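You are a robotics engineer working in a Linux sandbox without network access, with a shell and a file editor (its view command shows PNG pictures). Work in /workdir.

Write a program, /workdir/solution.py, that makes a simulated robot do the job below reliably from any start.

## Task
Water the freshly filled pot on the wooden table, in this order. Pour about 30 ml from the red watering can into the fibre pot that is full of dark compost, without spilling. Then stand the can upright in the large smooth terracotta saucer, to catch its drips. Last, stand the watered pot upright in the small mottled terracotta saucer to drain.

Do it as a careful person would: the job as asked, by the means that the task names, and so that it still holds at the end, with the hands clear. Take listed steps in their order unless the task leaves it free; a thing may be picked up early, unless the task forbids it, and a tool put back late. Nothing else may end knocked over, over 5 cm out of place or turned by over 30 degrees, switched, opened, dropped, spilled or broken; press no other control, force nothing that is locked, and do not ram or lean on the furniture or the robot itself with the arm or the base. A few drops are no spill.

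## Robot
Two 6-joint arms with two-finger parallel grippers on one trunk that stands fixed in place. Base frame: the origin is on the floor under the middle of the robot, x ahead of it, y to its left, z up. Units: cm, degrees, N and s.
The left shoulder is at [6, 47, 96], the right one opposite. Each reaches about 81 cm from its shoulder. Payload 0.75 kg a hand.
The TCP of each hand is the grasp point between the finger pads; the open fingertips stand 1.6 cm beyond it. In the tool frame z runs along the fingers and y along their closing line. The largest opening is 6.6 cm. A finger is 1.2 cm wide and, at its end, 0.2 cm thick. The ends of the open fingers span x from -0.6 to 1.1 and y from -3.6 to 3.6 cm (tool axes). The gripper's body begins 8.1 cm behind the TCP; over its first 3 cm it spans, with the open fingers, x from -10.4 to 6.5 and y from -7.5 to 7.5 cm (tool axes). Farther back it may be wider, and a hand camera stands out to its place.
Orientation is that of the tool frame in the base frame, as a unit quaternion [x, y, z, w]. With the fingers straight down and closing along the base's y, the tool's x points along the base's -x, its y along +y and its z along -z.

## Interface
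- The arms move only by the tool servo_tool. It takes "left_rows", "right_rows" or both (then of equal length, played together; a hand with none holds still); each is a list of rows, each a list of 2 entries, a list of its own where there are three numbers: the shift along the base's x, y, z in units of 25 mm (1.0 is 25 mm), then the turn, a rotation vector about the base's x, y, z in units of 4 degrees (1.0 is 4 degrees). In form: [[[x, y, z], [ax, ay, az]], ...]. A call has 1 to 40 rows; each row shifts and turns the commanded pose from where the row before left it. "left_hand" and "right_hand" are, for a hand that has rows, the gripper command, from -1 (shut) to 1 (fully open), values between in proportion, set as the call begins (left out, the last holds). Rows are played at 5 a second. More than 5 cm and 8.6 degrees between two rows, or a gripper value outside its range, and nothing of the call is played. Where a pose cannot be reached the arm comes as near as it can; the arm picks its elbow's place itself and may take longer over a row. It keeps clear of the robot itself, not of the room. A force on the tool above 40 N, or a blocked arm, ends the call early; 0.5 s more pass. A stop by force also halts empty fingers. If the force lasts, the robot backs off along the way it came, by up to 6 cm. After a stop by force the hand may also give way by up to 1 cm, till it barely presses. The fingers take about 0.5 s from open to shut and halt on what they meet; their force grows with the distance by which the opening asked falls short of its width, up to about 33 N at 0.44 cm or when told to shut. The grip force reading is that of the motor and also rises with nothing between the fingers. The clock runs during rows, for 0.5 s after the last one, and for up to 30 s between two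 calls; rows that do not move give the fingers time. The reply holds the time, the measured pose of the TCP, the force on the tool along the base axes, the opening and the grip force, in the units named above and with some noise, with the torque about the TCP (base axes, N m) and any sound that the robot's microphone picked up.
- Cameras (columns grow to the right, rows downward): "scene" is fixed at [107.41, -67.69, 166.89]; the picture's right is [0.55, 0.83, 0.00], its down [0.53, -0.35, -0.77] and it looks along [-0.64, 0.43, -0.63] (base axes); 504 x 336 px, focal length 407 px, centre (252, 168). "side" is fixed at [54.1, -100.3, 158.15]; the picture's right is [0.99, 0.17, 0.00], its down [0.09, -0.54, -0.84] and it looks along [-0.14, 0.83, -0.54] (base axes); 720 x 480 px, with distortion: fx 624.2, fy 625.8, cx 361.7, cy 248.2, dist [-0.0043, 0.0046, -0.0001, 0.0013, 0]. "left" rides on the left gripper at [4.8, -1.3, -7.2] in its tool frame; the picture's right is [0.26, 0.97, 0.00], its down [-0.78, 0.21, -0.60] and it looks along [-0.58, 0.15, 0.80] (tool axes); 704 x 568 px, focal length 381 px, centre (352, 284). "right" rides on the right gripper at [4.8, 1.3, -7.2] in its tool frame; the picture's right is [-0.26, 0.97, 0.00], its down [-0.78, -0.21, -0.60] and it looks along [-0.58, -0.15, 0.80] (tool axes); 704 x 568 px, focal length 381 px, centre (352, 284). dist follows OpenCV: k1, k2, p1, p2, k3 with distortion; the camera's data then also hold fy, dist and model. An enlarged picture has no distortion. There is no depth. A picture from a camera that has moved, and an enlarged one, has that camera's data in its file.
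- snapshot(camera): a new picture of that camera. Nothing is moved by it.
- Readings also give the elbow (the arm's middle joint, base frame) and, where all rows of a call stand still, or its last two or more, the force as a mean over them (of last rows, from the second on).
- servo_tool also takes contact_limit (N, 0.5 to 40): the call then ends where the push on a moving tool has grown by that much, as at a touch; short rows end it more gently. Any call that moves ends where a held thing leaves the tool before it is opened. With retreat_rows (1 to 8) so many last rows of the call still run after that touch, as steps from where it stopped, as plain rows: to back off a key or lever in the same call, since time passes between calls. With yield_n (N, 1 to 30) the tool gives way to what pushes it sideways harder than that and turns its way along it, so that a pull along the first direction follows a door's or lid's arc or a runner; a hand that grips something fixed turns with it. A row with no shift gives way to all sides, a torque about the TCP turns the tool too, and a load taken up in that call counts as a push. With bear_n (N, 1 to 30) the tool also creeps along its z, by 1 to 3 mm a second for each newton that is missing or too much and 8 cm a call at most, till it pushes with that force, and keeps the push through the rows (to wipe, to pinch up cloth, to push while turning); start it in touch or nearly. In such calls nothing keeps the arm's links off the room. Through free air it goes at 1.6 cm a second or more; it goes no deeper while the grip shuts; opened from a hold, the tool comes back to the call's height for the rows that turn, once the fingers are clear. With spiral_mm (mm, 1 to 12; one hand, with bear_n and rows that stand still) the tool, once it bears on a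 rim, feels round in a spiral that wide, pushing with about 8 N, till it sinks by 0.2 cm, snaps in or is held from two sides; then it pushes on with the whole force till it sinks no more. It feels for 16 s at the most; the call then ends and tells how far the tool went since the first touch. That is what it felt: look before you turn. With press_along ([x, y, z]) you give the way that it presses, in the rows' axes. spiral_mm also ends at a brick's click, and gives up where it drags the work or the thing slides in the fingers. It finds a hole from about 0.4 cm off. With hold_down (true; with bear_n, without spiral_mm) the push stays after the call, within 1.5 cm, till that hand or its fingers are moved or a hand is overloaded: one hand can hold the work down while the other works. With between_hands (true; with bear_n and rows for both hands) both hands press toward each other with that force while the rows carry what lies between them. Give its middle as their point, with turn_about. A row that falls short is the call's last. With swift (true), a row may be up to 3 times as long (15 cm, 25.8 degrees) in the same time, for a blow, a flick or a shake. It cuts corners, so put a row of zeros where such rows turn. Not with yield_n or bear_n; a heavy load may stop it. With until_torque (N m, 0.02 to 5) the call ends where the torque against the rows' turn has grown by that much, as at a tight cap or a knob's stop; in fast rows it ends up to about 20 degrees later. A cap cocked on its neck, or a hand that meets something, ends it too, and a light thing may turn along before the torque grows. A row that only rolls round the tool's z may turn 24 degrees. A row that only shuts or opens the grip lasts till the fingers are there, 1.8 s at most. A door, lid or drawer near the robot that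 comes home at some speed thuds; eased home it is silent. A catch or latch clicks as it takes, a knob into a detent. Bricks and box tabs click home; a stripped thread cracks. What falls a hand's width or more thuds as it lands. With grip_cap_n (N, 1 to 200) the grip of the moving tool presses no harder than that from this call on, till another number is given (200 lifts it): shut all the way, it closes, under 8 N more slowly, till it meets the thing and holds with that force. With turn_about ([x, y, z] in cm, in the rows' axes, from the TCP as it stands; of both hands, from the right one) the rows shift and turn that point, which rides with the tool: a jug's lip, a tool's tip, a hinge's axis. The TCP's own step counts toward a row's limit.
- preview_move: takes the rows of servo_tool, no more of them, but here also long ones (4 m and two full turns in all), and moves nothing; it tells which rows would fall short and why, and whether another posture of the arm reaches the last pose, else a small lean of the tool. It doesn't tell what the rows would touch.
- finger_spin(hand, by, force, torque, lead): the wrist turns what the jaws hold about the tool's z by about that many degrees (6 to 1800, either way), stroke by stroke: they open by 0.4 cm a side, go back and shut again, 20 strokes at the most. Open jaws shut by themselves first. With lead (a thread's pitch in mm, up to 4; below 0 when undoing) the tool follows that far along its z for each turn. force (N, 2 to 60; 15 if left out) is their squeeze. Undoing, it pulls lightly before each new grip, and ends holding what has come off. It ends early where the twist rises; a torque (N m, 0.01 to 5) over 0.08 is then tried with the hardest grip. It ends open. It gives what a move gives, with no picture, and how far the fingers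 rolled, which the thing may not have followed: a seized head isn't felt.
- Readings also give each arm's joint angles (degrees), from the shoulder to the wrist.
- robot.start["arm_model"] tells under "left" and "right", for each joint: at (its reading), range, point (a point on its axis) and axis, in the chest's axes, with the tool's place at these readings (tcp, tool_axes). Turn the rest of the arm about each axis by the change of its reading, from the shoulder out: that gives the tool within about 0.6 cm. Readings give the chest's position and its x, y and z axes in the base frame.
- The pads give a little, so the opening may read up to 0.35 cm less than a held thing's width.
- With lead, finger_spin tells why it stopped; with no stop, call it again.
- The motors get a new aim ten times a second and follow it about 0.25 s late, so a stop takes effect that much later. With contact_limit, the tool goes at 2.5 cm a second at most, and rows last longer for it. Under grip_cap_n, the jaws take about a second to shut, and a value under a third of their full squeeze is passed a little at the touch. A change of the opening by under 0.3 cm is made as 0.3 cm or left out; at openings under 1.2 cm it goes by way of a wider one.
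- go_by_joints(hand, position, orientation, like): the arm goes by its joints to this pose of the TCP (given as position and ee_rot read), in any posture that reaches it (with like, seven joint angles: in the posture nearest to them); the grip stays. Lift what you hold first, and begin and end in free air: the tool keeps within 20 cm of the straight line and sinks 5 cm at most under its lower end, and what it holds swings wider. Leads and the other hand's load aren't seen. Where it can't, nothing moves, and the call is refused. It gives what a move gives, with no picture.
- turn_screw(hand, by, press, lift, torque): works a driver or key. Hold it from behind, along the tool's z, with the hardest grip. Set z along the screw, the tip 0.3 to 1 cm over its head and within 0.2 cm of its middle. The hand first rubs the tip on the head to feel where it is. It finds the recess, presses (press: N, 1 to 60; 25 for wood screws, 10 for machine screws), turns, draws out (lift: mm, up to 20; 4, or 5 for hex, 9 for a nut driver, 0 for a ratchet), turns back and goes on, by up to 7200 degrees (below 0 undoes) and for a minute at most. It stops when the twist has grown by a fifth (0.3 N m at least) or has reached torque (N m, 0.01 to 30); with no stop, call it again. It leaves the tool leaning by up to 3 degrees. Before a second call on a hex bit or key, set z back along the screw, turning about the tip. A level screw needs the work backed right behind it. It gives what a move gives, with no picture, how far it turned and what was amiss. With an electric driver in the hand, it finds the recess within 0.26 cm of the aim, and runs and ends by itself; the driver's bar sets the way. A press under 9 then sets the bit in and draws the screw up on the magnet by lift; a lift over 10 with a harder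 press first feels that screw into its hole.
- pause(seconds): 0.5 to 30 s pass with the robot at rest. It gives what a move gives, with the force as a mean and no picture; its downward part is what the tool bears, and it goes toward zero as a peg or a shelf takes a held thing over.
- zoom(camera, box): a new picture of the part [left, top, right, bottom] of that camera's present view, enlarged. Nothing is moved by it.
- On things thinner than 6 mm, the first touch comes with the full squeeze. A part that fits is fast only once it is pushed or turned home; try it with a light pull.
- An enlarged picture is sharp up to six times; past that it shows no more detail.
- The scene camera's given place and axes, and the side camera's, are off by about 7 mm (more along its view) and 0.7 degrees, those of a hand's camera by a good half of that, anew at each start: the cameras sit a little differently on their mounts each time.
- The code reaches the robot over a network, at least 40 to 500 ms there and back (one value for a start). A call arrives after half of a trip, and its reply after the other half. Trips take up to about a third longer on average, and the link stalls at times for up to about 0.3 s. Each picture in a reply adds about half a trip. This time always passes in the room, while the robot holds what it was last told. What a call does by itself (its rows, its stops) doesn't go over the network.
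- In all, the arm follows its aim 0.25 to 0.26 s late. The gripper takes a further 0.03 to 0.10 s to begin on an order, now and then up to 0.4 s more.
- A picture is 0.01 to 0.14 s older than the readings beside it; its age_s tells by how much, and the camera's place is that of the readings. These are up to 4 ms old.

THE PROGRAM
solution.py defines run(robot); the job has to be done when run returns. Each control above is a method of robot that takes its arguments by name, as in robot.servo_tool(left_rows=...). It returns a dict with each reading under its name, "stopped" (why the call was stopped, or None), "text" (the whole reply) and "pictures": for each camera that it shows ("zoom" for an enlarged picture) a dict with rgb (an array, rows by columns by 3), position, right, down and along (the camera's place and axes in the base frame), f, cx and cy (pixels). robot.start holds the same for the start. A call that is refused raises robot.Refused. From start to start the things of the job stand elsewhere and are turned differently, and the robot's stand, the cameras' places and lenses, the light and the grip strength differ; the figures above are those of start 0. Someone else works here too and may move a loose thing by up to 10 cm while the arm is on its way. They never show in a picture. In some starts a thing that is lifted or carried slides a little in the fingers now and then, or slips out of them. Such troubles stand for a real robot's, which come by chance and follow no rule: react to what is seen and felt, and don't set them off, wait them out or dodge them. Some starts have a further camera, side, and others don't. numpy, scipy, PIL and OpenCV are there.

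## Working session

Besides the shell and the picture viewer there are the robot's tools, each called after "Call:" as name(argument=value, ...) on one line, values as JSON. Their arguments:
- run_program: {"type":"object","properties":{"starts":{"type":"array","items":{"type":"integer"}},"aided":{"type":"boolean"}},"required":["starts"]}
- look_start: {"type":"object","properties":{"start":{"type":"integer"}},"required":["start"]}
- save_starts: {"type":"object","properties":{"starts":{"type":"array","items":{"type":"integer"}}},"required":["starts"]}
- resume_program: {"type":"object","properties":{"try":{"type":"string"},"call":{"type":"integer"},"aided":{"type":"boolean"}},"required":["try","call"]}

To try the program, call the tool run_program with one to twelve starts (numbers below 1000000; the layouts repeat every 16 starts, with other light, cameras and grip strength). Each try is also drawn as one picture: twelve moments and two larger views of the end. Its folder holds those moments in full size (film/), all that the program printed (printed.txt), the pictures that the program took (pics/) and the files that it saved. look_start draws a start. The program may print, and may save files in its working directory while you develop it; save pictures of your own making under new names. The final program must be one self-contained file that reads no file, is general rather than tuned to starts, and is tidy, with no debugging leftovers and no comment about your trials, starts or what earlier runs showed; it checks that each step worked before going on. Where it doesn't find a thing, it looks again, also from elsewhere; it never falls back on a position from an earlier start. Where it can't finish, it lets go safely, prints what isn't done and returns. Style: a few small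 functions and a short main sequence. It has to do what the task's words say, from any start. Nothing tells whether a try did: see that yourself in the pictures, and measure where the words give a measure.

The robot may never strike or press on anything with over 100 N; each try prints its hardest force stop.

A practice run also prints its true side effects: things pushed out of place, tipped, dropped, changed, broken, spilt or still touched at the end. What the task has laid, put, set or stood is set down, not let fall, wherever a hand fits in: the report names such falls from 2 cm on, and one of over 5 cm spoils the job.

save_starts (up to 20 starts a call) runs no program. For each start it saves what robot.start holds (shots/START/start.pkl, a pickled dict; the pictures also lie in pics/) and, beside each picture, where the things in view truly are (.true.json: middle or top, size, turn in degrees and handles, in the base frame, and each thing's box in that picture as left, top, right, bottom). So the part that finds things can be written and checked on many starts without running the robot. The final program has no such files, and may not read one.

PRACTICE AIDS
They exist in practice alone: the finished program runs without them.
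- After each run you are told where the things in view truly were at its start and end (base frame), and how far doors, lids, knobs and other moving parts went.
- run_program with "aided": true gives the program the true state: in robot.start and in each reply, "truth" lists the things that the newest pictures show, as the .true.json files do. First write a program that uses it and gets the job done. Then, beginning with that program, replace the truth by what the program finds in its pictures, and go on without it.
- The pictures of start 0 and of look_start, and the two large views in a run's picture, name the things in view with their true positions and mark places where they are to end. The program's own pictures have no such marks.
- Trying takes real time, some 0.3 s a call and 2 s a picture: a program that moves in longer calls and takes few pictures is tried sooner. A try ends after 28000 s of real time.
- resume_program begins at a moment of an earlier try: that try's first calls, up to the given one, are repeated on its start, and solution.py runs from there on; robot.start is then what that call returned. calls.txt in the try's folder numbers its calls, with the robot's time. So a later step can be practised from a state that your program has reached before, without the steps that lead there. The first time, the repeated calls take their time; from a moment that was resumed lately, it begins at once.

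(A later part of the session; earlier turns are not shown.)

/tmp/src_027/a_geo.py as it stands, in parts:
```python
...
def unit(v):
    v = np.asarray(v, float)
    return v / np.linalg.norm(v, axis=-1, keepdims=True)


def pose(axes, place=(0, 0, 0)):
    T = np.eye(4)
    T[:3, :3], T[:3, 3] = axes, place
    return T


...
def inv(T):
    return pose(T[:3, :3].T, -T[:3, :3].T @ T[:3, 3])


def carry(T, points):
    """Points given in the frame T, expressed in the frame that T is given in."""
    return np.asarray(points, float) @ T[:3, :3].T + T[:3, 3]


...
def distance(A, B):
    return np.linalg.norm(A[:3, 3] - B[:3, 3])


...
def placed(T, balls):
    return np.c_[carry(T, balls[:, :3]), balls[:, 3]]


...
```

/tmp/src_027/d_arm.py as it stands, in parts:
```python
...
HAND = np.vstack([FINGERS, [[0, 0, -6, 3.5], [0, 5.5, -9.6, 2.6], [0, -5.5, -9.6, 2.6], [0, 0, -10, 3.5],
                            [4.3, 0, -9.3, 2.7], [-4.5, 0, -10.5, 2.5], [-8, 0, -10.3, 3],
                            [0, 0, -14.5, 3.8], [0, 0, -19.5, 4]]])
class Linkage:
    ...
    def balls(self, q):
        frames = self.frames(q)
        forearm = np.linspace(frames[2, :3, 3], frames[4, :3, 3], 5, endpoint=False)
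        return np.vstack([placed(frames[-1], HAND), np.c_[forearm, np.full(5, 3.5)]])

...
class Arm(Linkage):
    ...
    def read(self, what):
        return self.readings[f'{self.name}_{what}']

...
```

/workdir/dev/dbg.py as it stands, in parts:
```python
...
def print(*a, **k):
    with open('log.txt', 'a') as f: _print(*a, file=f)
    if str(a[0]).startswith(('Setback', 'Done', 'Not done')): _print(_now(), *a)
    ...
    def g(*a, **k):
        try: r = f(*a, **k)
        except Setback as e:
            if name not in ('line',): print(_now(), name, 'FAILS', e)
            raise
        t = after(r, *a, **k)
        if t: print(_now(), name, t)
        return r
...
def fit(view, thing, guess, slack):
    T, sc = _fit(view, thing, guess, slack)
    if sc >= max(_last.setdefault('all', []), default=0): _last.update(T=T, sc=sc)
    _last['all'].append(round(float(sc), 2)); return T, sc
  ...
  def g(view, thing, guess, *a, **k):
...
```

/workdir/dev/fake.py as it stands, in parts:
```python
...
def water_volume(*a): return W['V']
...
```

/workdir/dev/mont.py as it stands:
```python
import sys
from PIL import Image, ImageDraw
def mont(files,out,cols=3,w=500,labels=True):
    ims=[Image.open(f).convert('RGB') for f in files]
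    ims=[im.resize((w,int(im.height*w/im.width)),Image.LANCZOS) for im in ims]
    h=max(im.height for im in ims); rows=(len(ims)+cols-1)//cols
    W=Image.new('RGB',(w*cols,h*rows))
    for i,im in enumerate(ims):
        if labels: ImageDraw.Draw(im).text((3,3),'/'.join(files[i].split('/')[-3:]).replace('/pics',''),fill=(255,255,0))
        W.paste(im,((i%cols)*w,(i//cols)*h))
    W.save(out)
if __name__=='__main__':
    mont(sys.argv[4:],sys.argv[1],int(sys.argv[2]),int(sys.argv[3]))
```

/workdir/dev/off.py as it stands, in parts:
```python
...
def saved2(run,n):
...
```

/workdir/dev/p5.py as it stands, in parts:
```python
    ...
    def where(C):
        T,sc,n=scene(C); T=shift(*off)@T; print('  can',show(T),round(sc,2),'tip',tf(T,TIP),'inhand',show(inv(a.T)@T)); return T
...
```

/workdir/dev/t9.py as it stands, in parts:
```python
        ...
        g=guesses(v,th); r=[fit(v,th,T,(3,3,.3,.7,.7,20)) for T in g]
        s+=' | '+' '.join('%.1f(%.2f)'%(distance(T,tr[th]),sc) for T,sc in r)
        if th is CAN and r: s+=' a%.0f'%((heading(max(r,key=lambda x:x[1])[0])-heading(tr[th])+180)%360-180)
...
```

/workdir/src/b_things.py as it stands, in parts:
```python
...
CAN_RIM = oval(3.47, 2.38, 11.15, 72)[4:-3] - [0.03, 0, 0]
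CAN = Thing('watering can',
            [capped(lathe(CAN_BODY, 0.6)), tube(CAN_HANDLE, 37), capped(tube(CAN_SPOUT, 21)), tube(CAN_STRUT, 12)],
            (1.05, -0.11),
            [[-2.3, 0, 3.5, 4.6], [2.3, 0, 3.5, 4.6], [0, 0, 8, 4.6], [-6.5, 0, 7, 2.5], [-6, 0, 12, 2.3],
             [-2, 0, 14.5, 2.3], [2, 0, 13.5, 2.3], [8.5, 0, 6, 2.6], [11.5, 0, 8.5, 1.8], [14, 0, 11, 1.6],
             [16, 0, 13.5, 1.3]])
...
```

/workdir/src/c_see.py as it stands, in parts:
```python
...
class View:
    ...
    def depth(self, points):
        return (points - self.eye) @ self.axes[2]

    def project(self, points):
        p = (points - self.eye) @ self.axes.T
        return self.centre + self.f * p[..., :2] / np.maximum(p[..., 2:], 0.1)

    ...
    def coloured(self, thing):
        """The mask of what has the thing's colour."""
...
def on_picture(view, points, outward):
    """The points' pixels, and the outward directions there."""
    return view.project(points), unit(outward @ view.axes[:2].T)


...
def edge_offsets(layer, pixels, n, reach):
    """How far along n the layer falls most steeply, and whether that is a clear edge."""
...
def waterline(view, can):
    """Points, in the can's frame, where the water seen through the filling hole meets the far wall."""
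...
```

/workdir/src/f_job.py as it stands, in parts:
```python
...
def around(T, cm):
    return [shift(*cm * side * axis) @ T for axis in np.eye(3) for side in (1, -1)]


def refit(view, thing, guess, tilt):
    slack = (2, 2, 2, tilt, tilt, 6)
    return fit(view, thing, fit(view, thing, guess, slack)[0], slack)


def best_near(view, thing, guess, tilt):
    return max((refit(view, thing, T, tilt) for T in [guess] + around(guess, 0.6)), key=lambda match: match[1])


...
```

```bash
cd /workdir && sed -n 1,24p runs/028_start144/log.txt | cut -c1-200; echo; grep -B8 -A3 'Setback' runs/028_start105/log.txt | cut -c1-200; awk '$1>150 && $1<170' runs/028_start105/arm.txt | cut -c1-260
```

```text
   0.0 find watering can [ 65.42 -19.7 ] 66 [0.93, 0.93, 0.27, 0.93, 0.34, 0.27, 0.93, 0.95]
   0.0 find filled pot [58.89 10.25] 0 [0.81, 0.36, 0.09, 0.82, 0.0, 0.0, 0.77, 0.69]
   0.0 find large saucer [ 46.59 -28.67] 0 [0.78, 0.35, 0.94, 0.2, 0.79, 0.57]
   0.0 find small saucer [58.96 27.15] 0 [1.0, 0.36, 1.0, 0.33, 0.58, 0.92]
   0.0 find watering can [ 65.62 -18.54] 66 [0.93, 0.93, 0.43, 0.91, 0.42, 0.26, 0.93, 0.92]
  17.3 plan_grasp [-2.9  0.  15.8] ypr [-180.   16.  -90.] q [ 55.  35.  84. -95.  81.  46.]
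  25.4   see#24 waterin [ 64.52 -18.3   87.16] ypr [67.   0.5  6.6] [0.74, 0.74, 0.72, 0.74, 0.73, 0.74, 0.75, 0.72, 0.74, 0.75, 0.0, 0.29, 0.74, 0.0, 0.74, 0.74, 0.74, 0.74, 0.73, 0.73, 0.74] off 2.4
  33.6   see#25 waterin [ 66.15 -19.36  86.52] ypr [65.5  0.4 -2.4] [0.69, 0.7, 0.67, 0.71, 0.66, 0.71, 0.85, 0.69, 0.85, 0.85, 0.85, 0.85, 0.85, 0.85, 0.56, 0.85] off 2.0 d 14 T
  37.4   see#26 waterin [ 65.04 -18.43  86.74] ypr [67.   1.   4.1] [0.82, 0.82, 0.75, 0.83, 0.75, 0.84, 0.75] off 1.5 d 9 T
  43.8   see#27 waterin [ 66.08 -19.11  86.03] ypr [68.3  0.2 -2.4] [0.76, 0.78, 0.76, 0.76, 0.76, 0.34, 0.76] off 1.4 d 6 T
  49.2   see#28 waterin [ 65.19 -19.02  86.23] ypr [66.8  3.1  0.9] [0.66, 0.64, 0.67, 0.66, 0.63, 0.59, 0.64] off 0.9 d 5 T
  49.2 pick FAILS the watering can has moved
Setback: the watering can has moved.
  65.8 find watering can [ 65.42 -19.69] 66 [0.92, 0.93, 0.42, 0.93, 0.93, 0.39, 0.95, 0.95]
  65.8 plan_grasp [-2.9  0.  15.8] ypr [ 20.7 -15.   84.4] q [ 48.  22. 116.  57. -71.  71.]
  79.2   see#33 waterin [ 65.   -16.77  84.46] ypr [68.4  0.8  1.1] [0.18, 0.81, 0.81, 0.81, 0.82, 0.81, 0.81, 0.81, 0.81, 0.81, 0.81, 0.81] off 3.0 d 21 L
  83.1   see#34 waterin [ 65.13 -17.1   84.5 ] ypr [68.9  1.1  1. ] [0.85, 0.85, 0.85, 0.85, 0.85, 0.85, 0.85] off 0.4 d 19 T
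  86.2   see#35 waterin [ 65.18 -17.46  84.55] ypr [68.2  1.5  0.5] [0.9, 0.9, 0.9, 0.9, 0.9, 0.9, 0.9] off 0.4 d 16 T
  92.4   see#36 waterin [ 65.17 -17.79  84.67] ypr [69.1  1.4  0.3] [0.7, 0.7, 0.7, 0.7, 0.7, 0.7, 0.7] off 0.4 d 12 T
 104.2 pick width 0.78 force 25.5 tool in thing [-2.57 -0.26 15.83] ypr [ 19.7 -14.6  84.5] bias [ 0.    0.   -0.33] ypr [-0.   1.4  0.3] mount [0.04 0.45 0.15] 1.00
 104.2 find filled pot [58.89 10.22] 0 [0.66, 0.38, 0.34, 0.75, 0.17, 0.0, 0.74, 0.69]
 118.8 watch [-34.  14.  68. -44.  52. -89.] eye [ 3. 15. 28.]
 118.8   see#41 waterin [ 55.91 -10.67  94.15] ypr [76.9 14.2 -0.2] [0.96, 0.96, 0.96, 0.96, 0.96, 0.96, 0.96, 0.96, 0.96] off 2.0 d 105 L
 118.8   see#42 waterin [ 55.47 -11.49  92.17] ypr [76.7 14.3 -0.1] [0.82, 0.82, 0.82, 0.83, 0.81, 0.82, 0.81, 0.82, 0.81] off 1.4 d 109 L

 146.3   see#56 filled  [54.53  0.3  86.93] ypr [-7.8 -2.5  0.9] [0.81, 0.81, 0.8, 0.82, 0.82, 0.81, 0.81] off 0.0 d 30 T
 146.3 water_volume V 237.5 tilt 24.5 lat -29 fwd 25 n 35/35 x -3.9..-0.5 slope 0.9
 146.3   see#57 waterin [ 70.31 -14.9   92.09] ypr [135.1  25.5  -3.1] [0.93, 0.93, 0.93, 0.93, 0.93, 0.93, 0.93] off 0.0 d 35 T
 146.3   see#57 filled  [54.52  0.31 86.93] ypr [-7.9 -2.5  1. ] [0.76, 0.78, 0.76, 0.79, 0.76, 0.76, 0.76] off 0.0 d 30 T
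 146.3 water_volume V 237.2 tilt 24.4 lat -29 fwd 25 n 37/37 x -4.0..-0.6 slope 1.2
 146.3 steady_volume 237.3 lip [-0.9  -0.08 10.36]
 160.9 find large saucer [ 42.13 -34.29] 0 [0.86, 0.31, 0.84, 0.0, 0.72, 0.7]
 160.9 plan_seat [ 42.13 -34.29  85.8 ] ypr [140.   0.   0.] q [ -9.  -2. 134. -70. -67. -27.]
Setback: the right arm stopped: stopped in row 3 (right hand): the force on the tool passed its limit at 40 N (the readings are from after the stop); the commanded pose is now the measured one.
 178.2 find large saucer [ 42.   -34.22] 0 [0.81, 0.35, 0.74, 0.0, 0.64, 0.6]
 178.2 plan_seat [ 42.   -34.22  85.8 ] ypr [141.5   0.    0. ] q [-10.  -1. 133. -72. -68. -27.]
 189.6 watch [-40.  30.  70. -81.  54. -46.] eye [ 24. -28.  25.]
 153.8 r 10 q [ 18.8  47.   55.2 -74.5 -33.4  -1. ] e [-0.16  0.16 -0.29 -0.57 -0.31  0.79] way [-1  1 -1 -1 -1  1] trim [ 0.09  0.52 -0.05 -0.11  0.33  0.29] xyz [-0.09  0.12  0.05] fk [-0.05  0.04  0.01] w 0.65 F [-20.8, -6.0, -1.2] {}
 164.4 r 20 q [ 17.4  45.7  61.7 -71.8 -35.6  -5.3] e [0. 0. 0. 0. 0. 0.] way [-1 -1  1 -1 -1 -1] trim [ 0.09  0.52 -0.05 -0.11  0.33  0.29] xyz [ 0.02 -0.06  0.03] fk [ 0.02 -0.06  0.03] w 0.65 F [-21.0, -7.9, -2.4] {}
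 167.5 r 3 q [ 17.3  42.7  63.2 -70.4 -36.   -6.4] e [-0.13  0.71  1.77  0.28 -0.49 -1.4 ] way [-1 -1  1  1 -1 -1] trim [ 0.09  0.52 -0.05 -0.11  0.33  0.29] xyz [0.13 0.11 2.2 ] fk [-0.01  0.02  0.04] w 0.65 F [6.8, 0.5, -8.9] {}
 168.6 r 1 q [ 17.3  42.7  63.2 -70.4 -36.   -6.4] e [-0.13  0.71  0.67 -0.12 -0.49  0.1 ] way [-1  0  1  1 -1 -1] trim [ 0.09  0.95  1.01 -0.11  0.33 -0.56] xyz [0.03 0.04 1.4 ] fk [0.   0.01 0.04] w 0.65 F [6.0, 1.8, -3.1] {}
 169.8 r 1 q [ 17.3  42.7  63.2 -70.4 -36.   -6.4] e [-0.13  0.51 -0.23 -0.42 -0.49  0.2 ] way [-1  1  1  1 -1 -1] trim [ 0.09  1.38  1.41 -0.11  0.33 -0.56] xyz [-0.05 -0.01  0.38] fk [-0.01  0.   -0.07] w 0.65 F [3.2, 0.1, 2.5] {}
```

```bash
cd /workdir && python3 dev/mont.py my/a.png 2 704 runs/028_start123/v048.jpg runs/028_start123/v056.jpg runs/028_start144/v024.jpg runs/028_start144/v027.jpg
```

```text
(no output)
```

View /workdir/my/a.png

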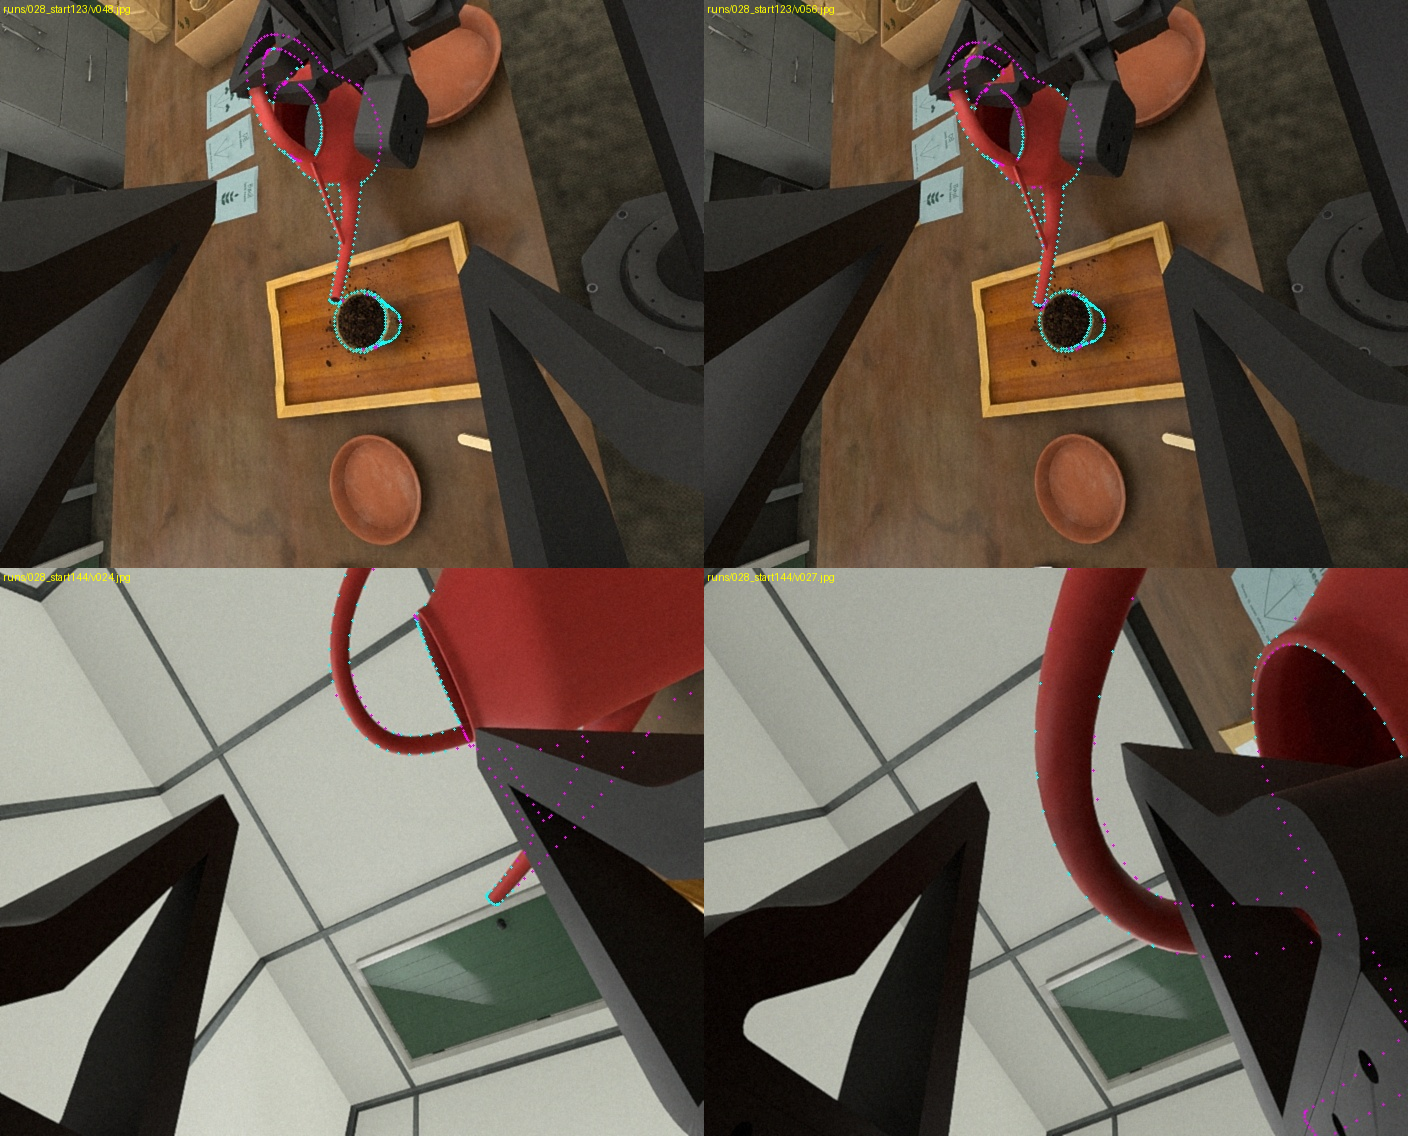

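```bash
cd /workdir && cat > dev/t41.py <<'E'
exec(open('/workdir/dev/off.py').read())
import re
MODE=['']
def contours(view,thing,T):
    whole = functools.partial(outline, view, thing)
    blind = np.where(cv2.dilate(np.uint8(view.hidden), np.ones((5, 5))), np.nan, 0)
    red=view.rgb @ np.float32([1, -2, 1])
    if 'gate' in MODE[0]: red=np.where(cv2.dilate(np.uint8(view.coloured(CAN)),np.ones((7,7))),red,np.maximum(red,0))
    elif 'raw' not in MODE[0]: red=np.maximum(red,0)
    return [(whole, blind+red), (functools.partial(near_rim, view, CAN_RIM), -red if 'freerim' in MODE[0] else -blind-red)]
def discs(view,balls):
    m=np.zeros(view.shape,np.uint8)
    for p,r in zip(view.project(balls[:,:3]),view.f*balls[:,3]/view.depth(balls[:,:3])): cv2.circle(m,tuple(np.int32(p).tolist()),int(r),1,-1)
    return m>0
def seq(run):
    L=open(f'runs/{run}/log.txt').read().split('\n'); out=[]; ups=[]; on=False; hold=None; nw=0
    for l in L:
        m=re.search(r'pick width.*tool in thing \[(.*?)\] ypr \[(.*?)\]',l)
        if m and not on: hold=pose(Rotation.from_euler('ZYX',np.array(m[2].split(),float),degrees=True).as_matrix(),np.array(m[1].split(),float))
        if 'water_volume V' in l and not on: on=True; out=[[n,False]]
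        m=re.search(r'see#(\d+) filled .* ypr \[(.*?)\]',l)
        if m:
            n=int(m[1])
            if on: ups.append(Rotation.from_euler('ZYX',np.array(m[2].split(),float),degrees=True).as_matrix()[:,2]); out.append([n,False])
        if on and 'water_volume V' in l: out[-1][1]=True
        if on and ' burst ' in l: out.append([None,float(l.split(' s ')[1].split()[0])])
        if on and ('plan_seat' in l or 'Setback' in l or ' watch ' in l): break
    return out,unit(np.mean(ups,0)),hold
def step(v,g,first):
    if 'prior' in MODE[0] and not first:
        return fit(v,CAN,g,(.25,.25,.25,.5,.5,.5) if 'tight' not in MODE[0] else (.1,.1,.1,.25,.25,.25))
    return best_near(v,CAN,g,6)
if __name__=='__main__':
  for run in sys.argv[2:]:
    S,up,tool=seq(run); print(run); V={n:saved2(run,n) for n,_ in S if n is not None}; H={n:V[n][0].hidden.copy() for n in V}
    for MODE[0] in sys.argv[1].split(','):
        last=None; groups=[[]]; sc=[]; off=[]; sl=[]
        for n,vol in S:
            if n is None: groups.append([]); continue
            v,d=V[n]; g,T0=d[CAN]; g=T0 if last is None else last[1]@inv(last[0])@g
            v.hidden=H[n].copy()
            if 'mask' in MODE[0]:
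                b=placed(g@tool,HAND); b=b[v.depth(b[:,:3])<v.depth(carry(g,CAN.middle))]; b[:,3]+=1
                v.hidden|=discs(v,b)&v.grey
            T,s=step(v,g,last is None); 
            if last is not None: off.append(distance(T,g))
            sc.append(s)
            if vol and last is not None:
                try:
                    groups[-1].append(water_volume(v,T,up)); X=waterline(v,T); h=X@(up@T[:3,:3]); k=abs(h-np.median(h))<.25; sl.append(np.degrees(np.polyfit(X[k,0],h[k],1)[0]))
                except Setback: pass
            last=(T0,T)
        groups=[g for g in groups if g]
        print('   %-22s sc %.2f/%.2f off %.2f/%.2f slope %4.1f~%.1f sd %.1f'%(MODE[0],np.mean(sc),min(sc),np.mean(off),max(off),np.mean(sl),np.std(sl),np.sqrt(np.mean([np.var(g) for g in groups]))),'V0 %.0f'%np.median(groups[0]),-np.diff([np.median(g) for g in groups]).round(1),flush=True)
E
M=base,gate,gate+mask+freerim,gate+prior,gate+mask+freerim+prior,gate+mask+freerim+prior+tight
python3 dev/t41.py $M 028_start123 028_start121 028_start139 027_start105 028_start129 > /tmp/a.txt & python3 dev/t41.py $M 028_start130 028_start144 028_start143 028_start112 028_start153 > /tmp/b.txt; wait; cat /tmp/a.txt /tmp/b.txt
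```

```text
028_start123
   base                   sc 0.80/0.72 off 0.20/1.42 slope -1.9~1.9 sd 1.3 V0 257 [ 1.8  8.   9.9  4.6 15.3]
   gate                   sc 0.80/0.72 off 0.21/1.42 slope -1.9~1.9 sd 1.3 V0 257 [ 1.8  8.  10.   4.6 15.2]
   gate+mask+freerim      sc 0.89/0.84 off 0.32/1.46 slope -0.9~1.3 sd 2.8 V0 258 [ 2.   8.7  7.9 12.8 17.8]
   gate+prior             sc 0.82/0.77 off 0.07/0.24 slope  0.3~0.4 sd 0.9 V0 257 [ 2.3  7.5 17.6 13.6 12.8]
   gate+mask+freerim+prior sc 0.91/0.87 off 0.07/0.26 slope  0.4~0.4 sd 0.7 V0 257 [ 2.3  8.4 17.  12.6 13.2]
   gate+mask+freerim+prior+tight sc 0.91/0.87 off 0.06/0.20 slope  0.3~0.5 sd 0.8 V0 259 [ 3.8  8.9 17.1 12.9 12.7]
028_start121
   base                   sc 0.83/0.80 off 0.07/0.25 slope  0.2~0.3 sd 0.9 V0 257 [-0.6  5.1  7.3  5.8  7.1  4.9]
   gate                   sc 0.84/0.80 off 0.07/0.24 slope  0.2~0.3 sd 0.9 V0 257 [-0.4  4.8  7.5  5.5  7.9  5. ]
   gate+mask+freerim      sc 0.86/0.82 off 0.07/0.24 slope  0.3~0.3 sd 0.9 V0 257 [0.3 4.1 7.5 5.8 7.5 5. ]
   gate+prior             sc 0.84/0.80 off 0.06/0.20 slope  0.2~0.3 sd 0.9 V0 258 [0.2 4.4 6.9 6.5 7.4 5.3]
   gate+mask+freerim+prior sc 0.86/0.82 off 0.06/0.20 slope  0.3~0.3 sd 0.9 V0 257 [1.1 3.5 7.4 6.1 7.6 4.6]
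   gate+mask+freerim+prior+tight sc 0.87/0.84 off 0.05/0.15 slope  0.4~0.3 sd 0.6 V0 259 [3.  3.7 6.3 7.2 8.  4.1]
028_start139
   base                   sc 0.89/0.88 off 0.08/0.29 slope  0.3~0.3 sd 0.4 V0 254 [4.4 5.5 4.5 2.7 5.2 8.3]
   gate                   sc 0.89/0.88 off 0.08/0.29 slope  0.3~0.3 sd 0.4 V0 254 [4.5 5.5 4.6 2.7 5.2 8.3]
   gate+mask+freerim      sc 0.92/0.87 off 0.09/0.26 slope  0.2~0.3 sd 0.6 V0 255 [5.7 5.8 3.6 3.  4.8 7.7]
   gate+prior             sc 0.89/0.88 off 0.07/0.27 slope  0.3~0.3 sd 0.4 V0 254 [5.1 5.5 4.8 2.4 5.2 7.9]
   gate+mask+freerim+prior sc 0.92/0.87 off 0.07/0.24 slope  0.3~0.3 sd 0.6 V0 256 [6.3 6.3 5.3 1.  5.2 7.3]
   gate+mask+freerim+prior+tight sc 0.92/0.87 off 0.05/0.20 slope  0.2~0.3 sd 0.7 V0 257 [7.6 7.  6.5 0.3 4.9 7.3]
027_start105
   base                   sc 0.81/0.78 off 0.05/0.18 slope  0.6~0.3 sd 0.7 V0 253 [-1.2  1.3 -1.   0.7  2.6  4.7  6.7  6.4 10.1  3.3]
   gate                   sc 0.81/0.78 off 0.05/0.18 slope  0.6~0.3 sd 0.7 V0 253 [-1.6  1.6 -0.6  0.6  2.9  4.2  6.9  6.2 10.3  2.9]
   gate+mask+freerim      sc 0.87/0.84 off 0.06/0.18 slope  0.7~0.3 sd 0.8 V0 252 [-0.6  1.8 -1.6  1.4  2.2  5.7  5.6  7.2  9.8  3.2]
   gate+prior             sc 0.81/0.78 off 0.05/0.16 slope  0.6~0.3 sd 0.8 V0 253 [-1.2  1.4 -0.6  0.4  2.7  5.1  6.2  6.2 10.2  3. ]
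   gate+mask+freerim+prior sc 0.87/0.83 off 0.05/0.15 slope  0.7~0.3 sd 0.8 V0 253 [-0.1  1.7 -1.5  1.1  2.2  6.2  5.1  7.2 10.   3.1]
   gate+mask+freerim+prior+tight sc 0.87/0.83 off 0.03/0.12 slope  0.7~0.3 sd 0.7 V0 254 [ 0.9  1.4  0.1 -0.   1.6  6.4  5.2  6.9  9.8  3.6]
028_start129
   base                   sc 0.98/0.91 off 0.06/0.21 slope  0.4~0.1 sd 0.3 V0 260 [4.7 7.7 8.8 6.9 1.2]
   gate                   sc 0.98/0.91 off 0.06/0.20 slope  0.4~0.1 sd 0.3 V0 260 [4.7 7.8 8.8 6.9 1.3]
   gate+mask+freerim      sc 0.98/0.92 off 0.06/0.21 slope  0.4~0.1 sd 0.3 V0 260 [4.5 7.7 9.  6.9 1.3]
   gate+prior             sc 0.98/0.91 off 0.06/0.21 slope  0.4~0.1 sd 0.3 V0 260 [4.9 7.5 8.9 6.9 1.2]
   gate+mask+freerim+prior sc 0.98/0.92 off 0.06/0.21 slope  0.4~0.1 sd 0.3 V0 260 [4.7 7.4 9.1 6.9 1.2]
   gate+mask+freerim+prior+tight sc 0.98/0.92 off 0.06/0.21 slope  0.4~0.1 sd 0.3 V0 260 [5.1 7.  9.5 6.9 1.1]
028_start130
   base                   sc 0.90/0.85 off 0.08/0.28 slope  0.1~0.3 sd 0.6 V0 263 [ 0.7  5.5  9.7  7.6 10.2]
   gate                   sc 0.90/0.87 off 0.07/0.24 slope  0.0~0.3 sd 0.6 V0 263 [ 0.6  5.1 10.   7.6 10. ]
   gate+mask+freerim      sc 0.93/0.90 off 0.08/0.21 slope  0.2~0.4 sd 0.9 V0 261 [ 2.2  4.3 10.   5.9 11.5]
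   gate+prior             sc 0.90/0.87 off 0.07/0.22 slope  0.0~0.3 sd 0.6 V0 263 [-0.1  5.7  9.6  7.9  9.9]
   gate+mask+freerim+prior sc 0.93/0.90 off 0.07/0.19 slope  0.2~0.3 sd 0.8 V0 261 [ 1.2  4.9  9.8  6.6 11.4]
   gate+mask+freerim+prior+tight sc 0.93/0.90 off 0.05/0.14 slope  0.2~0.3 sd 0.7 V0 260 [-1.4  6.2 10.   7.5 10.7]
028_start144
   base                   sc 0.89/0.87 off 0.09/0.37 slope  0.1~0.1 sd 0.3 V0 256 [ 1.9 11.1 11.5  4. ]
   gate                   sc 0.89/0.87 off 0.09/0.37 slope  0.1~0.1 sd 0.3 V0 256 [ 1.9 11.  11.5  3.9]
   gate+mask+freerim      sc 0.98/0.92 off 0.08/0.34 slope  0.2~0.2 sd 0.8 V0 257 [ 2.6 11.2 10.7  4.2]
   gate+prior             sc 0.89/0.87 off 0.08/0.35 slope  0.0~0.1 sd 0.3 V0 256 [ 1.5 11.1 11.6  4.1]
   gate+mask+freerim+prior sc 0.98/0.92 off 0.08/0.31 slope  0.2~0.2 sd 0.6 V0 256 [ 2.4 10.9 10.8  4.7]
   gate+mask+freerim+prior+tight sc 0.98/0.92 off 0.07/0.26 slope  0.2~0.2 sd 0.7 V0 255 [ 0.4 10.9 10.9  4.8]
028_start143
   base                   sc 0.92/0.89 off 0.09/0.29 slope  0.9~0.2 sd 0.7 V0 254 [ 0.2  4.5 10.6 11.5  2.2]
   gate                   sc 0.92/0.89 off 0.09/0.28 slope  1.0~0.2 sd 0.7 V0 254 [ 0.1  4.5 10.6 11.6  2.4]
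   gate+mask+freerim      sc 0.93/0.90 off 0.08/0.27 slope  1.1~0.3 sd 0.5 V0 253 [ 0.2  4.9 10.  12.5  2.2]
   gate+prior             sc 0.92/0.89 off 0.08/0.24 slope  1.0~0.2 sd 1.1 V0 253 [-0.5  4.6 10.5 11.8  0.7]
   gate+mask+freerim+prior sc 0.93/0.91 off 0.07/0.23 slope  1.2~0.3 sd 0.7 V0 253 [-0.3  4.9 10.  12.4  1. ]
   gate+mask+freerim+prior+tight sc 0.91/0.54 off 0.07/0.16 slope  1.2~0.2 sd 4.4 V0 252 [ -3.    6.4  10.   12.2 -12.7]
028_start112
   base                   sc 0.88/0.85 off 0.11/0.37 slope  0.6~0.3 sd 0.7 V0 256 [ 2.   5.7  9.3 13.4]
   gate                   sc 0.89/0.86 off 0.11/0.37 slope  0.5~0.3 sd 0.7 V0 257 [ 2.2  5.5  9.  13.8]
   gate+mask+freerim      sc 0.92/0.90 off 0.11/0.36 slope  0.7~0.3 sd 0.8 V0 255 [ 2.5  4.3 10.2 12.6]
   gate+prior             sc 0.89/0.85 off 0.10/0.33 slope  0.5~0.3 sd 0.6 V0 258 [ 3.1  5.5  8.9 13.4]
   gate+mask+freerim+prior sc 0.93/0.91 off 0.08/0.29 slope  0.7~0.3 sd 0.8 V0 255 [ 3.1  4.4  9.3 13. ]
   gate+mask+freerim+prior+tight sc 0.93/0.89 off 0.07/0.18 slope  0.7~0.4 sd 0.8 V0 258 [ 5.6  6.2  7.7 13.5]
028_start153
   base                   sc 0.95/0.93 off 0.10/0.32 slope  0.5~0.3 sd 0.4 V0 263 [0.8 6.2 9.3 7.6 6.8]
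   gate                   sc 0.95/0.93 off 0.10/0.32 slope  0.6~0.3 sd 0.4 V0 263 [1.1 6.1 9.3 7.5 6.8]
   gate+mask+freerim      sc 0.95/0.95 off 0.10/0.33 slope  0.5~0.2 sd 0.5 V0 263 [1.  6.1 9.2 7.9 6.9]
   gate+prior             sc 0.95/0.93 off 0.10/0.32 slope  0.6~0.3 sd 0.4 V0 263 [1.1 6.1 9.4 7.4 6.9]
   gate+mask+freerim+prior sc 0.95/0.95 off 0.10/0.32 slope  0.5~0.2 sd 0.5 V0 263 [1.  6.1 9.3 7.8 7. ]
   gate+mask+freerim+prior+tight sc 0.95/0.94 off 0.09/0.30 slope  0.5~0.2 sd 0.5 V0 263 [0.9 6.1 9.3 7.7 7.2]
```

```bash
cd /workdir && cat > dev/t42.py <<'E'
src=open('/workdir/dev/t41.py').read(); exec(src[:src.index("if __name__")])
run='028_start123'; S,up,tool=seq(run); last=None; ims=[]
for n,vol in S:
    if n is None: continue
    v,d=saved2(run,n); g,T0=d[CAN]; g=T0 if last is None else last[1]@inv(last[0])@g
    MODE[0]='gate+prior'; T,s=step(v,g,last is None); last=(T0,T)
    if n<49: continue
    row=f'{n} prior {s:.2f}'
    for MODE[0] in ('gate','gate+mask+freerim'):
        if 'mask' in MODE[0]:
            b=placed(g@tool,HAND); b=b[v.depth(b[:,:3])<v.depth(carry(g,CAN.middle))]; b[:,3]+=1
            v.hidden|=discs(v,b)&v.grey
        R=[refit(v,CAN,t,6) for t in [T]+around(T,.6)]
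        row+=' | '+' '.join('%.1f(%.2f)'%(distance(t,T),s) for t,s in R)
        if n==56:
            for t in (T,max(R,key=lambda r:distance(r[0],T))[0]):
                im=v.raw[...,::-1].copy(); im[v.hidden]//=2; im=cv2.resize(im[20:330,200:420],None,fx=3,fy=3,interpolation=cv2.INTER_CUBIC)
                for where,layer in contours(v,CAN,t):
                    X,o=where(t); u,nn=on_picture(v,X,o); dd,ok=edge_offsets(layer,u,nn,3)
                    for a,k in zip(u,ok&(abs(dd)<1.2)): cv2.circle(im,tuple(((a-[200,20])*3).round().astype(int).tolist()),2,(255,255,0) if k else (255,0,255),-1)
                ims.append(im)
    print(row)
cv2.imwrite('my/a.png',np.hstack(ims[:2]+ims[3:]))
E
python3 dev/t42.py
```

```text
49 prior 0.83 | 0.0(0.81) 0.4(0.72) 0.0(0.81) 0.9(0.70) 0.0(0.81) 0.0(0.81) 1.4(0.82) | 0.0(0.91) 1.4(0.89) 0.0(0.91) 1.6(0.85) 0.0(0.91) 0.0(0.91) 0.0(0.91)
50 prior 0.77 | 0.0(0.80) 1.2(0.75) 0.0(0.80) 1.2(0.76) 0.0(0.80) 0.0(0.80) 1.3(0.75) | 0.0(0.91) 1.5(0.88) 0.1(0.91) 0.1(0.91) 0.0(0.91) 0.0(0.91) 0.1(0.91)
51 prior 0.81 | 0.0(0.82) 0.6(0.77) 0.0(0.82) 0.0(0.80) 0.0(0.82) 0.0(0.82) 0.1(0.80) | 1.1(0.81) 1.3(0.85) 1.2(0.83) 1.2(0.82) 1.2(0.83) 1.1(0.82) 1.2(0.84)
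52 prior 0.85 | 0.0(0.85) 1.6(0.71) 0.0(0.85) 1.9(0.79) 0.0(0.85) 0.0(0.84) 1.9(0.79) | 0.0(0.93) 1.9(0.80) 0.0(0.93) 0.1(0.93) 0.1(0.93) 0.0(0.93) 0.0(0.93)
53 prior 0.82 | 0.1(0.80) 1.7(0.76) 0.1(0.80) 1.7(0.75) 0.0(0.80) 0.1(0.80) 1.7(0.75) | 0.0(0.91) 1.6(0.87) 0.0(0.91) 0.2(0.84) 0.0(0.91) 0.0(0.91) 0.9(0.85)
54 prior 0.83 | 0.3(0.72) 1.7(0.75) 0.6(0.72) 1.7(0.75) 1.6(0.75) 0.3(0.72) 1.7(0.75) | 0.0(0.89) 1.2(0.86) 0.0(0.90) 0.0(0.91) 1.2(0.86) 0.0(0.90) 1.2(0.86)
55 prior 0.84 | 0.5(0.70) 1.6(0.77) 0.6(0.69) 1.6(0.77) 0.7(0.70) 0.6(0.70) 1.6(0.77) | 0.0(0.93) 1.3(0.83) 0.0(0.93) 0.0(0.94) 0.1(0.92) 0.0(0.93) 0.3(0.87)
56 prior 0.84 | 0.0(0.83) 0.4(0.74) 0.0(0.83) 1.7(0.72) 0.0(0.83) 0.0(0.83) 1.6(0.71) | 0.0(0.90) 0.0(0.90) 0.0(0.91) 0.0(0.90) 0.0(0.91) 0.0(0.90) 0.0(0.90)
57 prior 0.84 | 0.0(0.84) 1.1(0.64) 0.0(0.84) 1.9(0.75) 0.0(0.84) 0.0(0.84) 1.9(0.75) | 0.1(0.89) 1.8(0.83) 0.1(0.90) 0.0(0.89) 0.1(0.89) 0.0(0.89) 0.1(0.90)
58 prior 0.85 | 0.1(0.84) 1.7(0.75) 0.2(0.79) 1.7(0.76) 0.1(0.84) 0.1(0.84) 1.7(0.76) | 0.0(0.94) 1.5(0.85) 0.0(0.94) 0.0(0.93) 0.0(0.94) 0.0(0.94) 0.0(0.94)
59 prior 0.85 | 1.0(0.72) 1.6(0.78) 1.0(0.72) 1.6(0.78) 1.0(0.72) 0.5(0.74) 1.6(0.78) | 0.0(0.92) 1.2(0.86) 0.0(0.92) 0.1(0.93) 0.0(0.92) 0.0(0.93) 0.1(0.93)
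60 prior 0.82 | 1.8(0.77) 1.8(0.76) 1.8(0.77) 1.8(0.76) 1.8(0.76) 1.8(0.77) 1.8(0.76) | 0.3(0.85) 1.8(0.84) 0.7(0.83) 0.5(0.82) 1.3(0.85) 0.3(0.85) 1.1(0.83)
```

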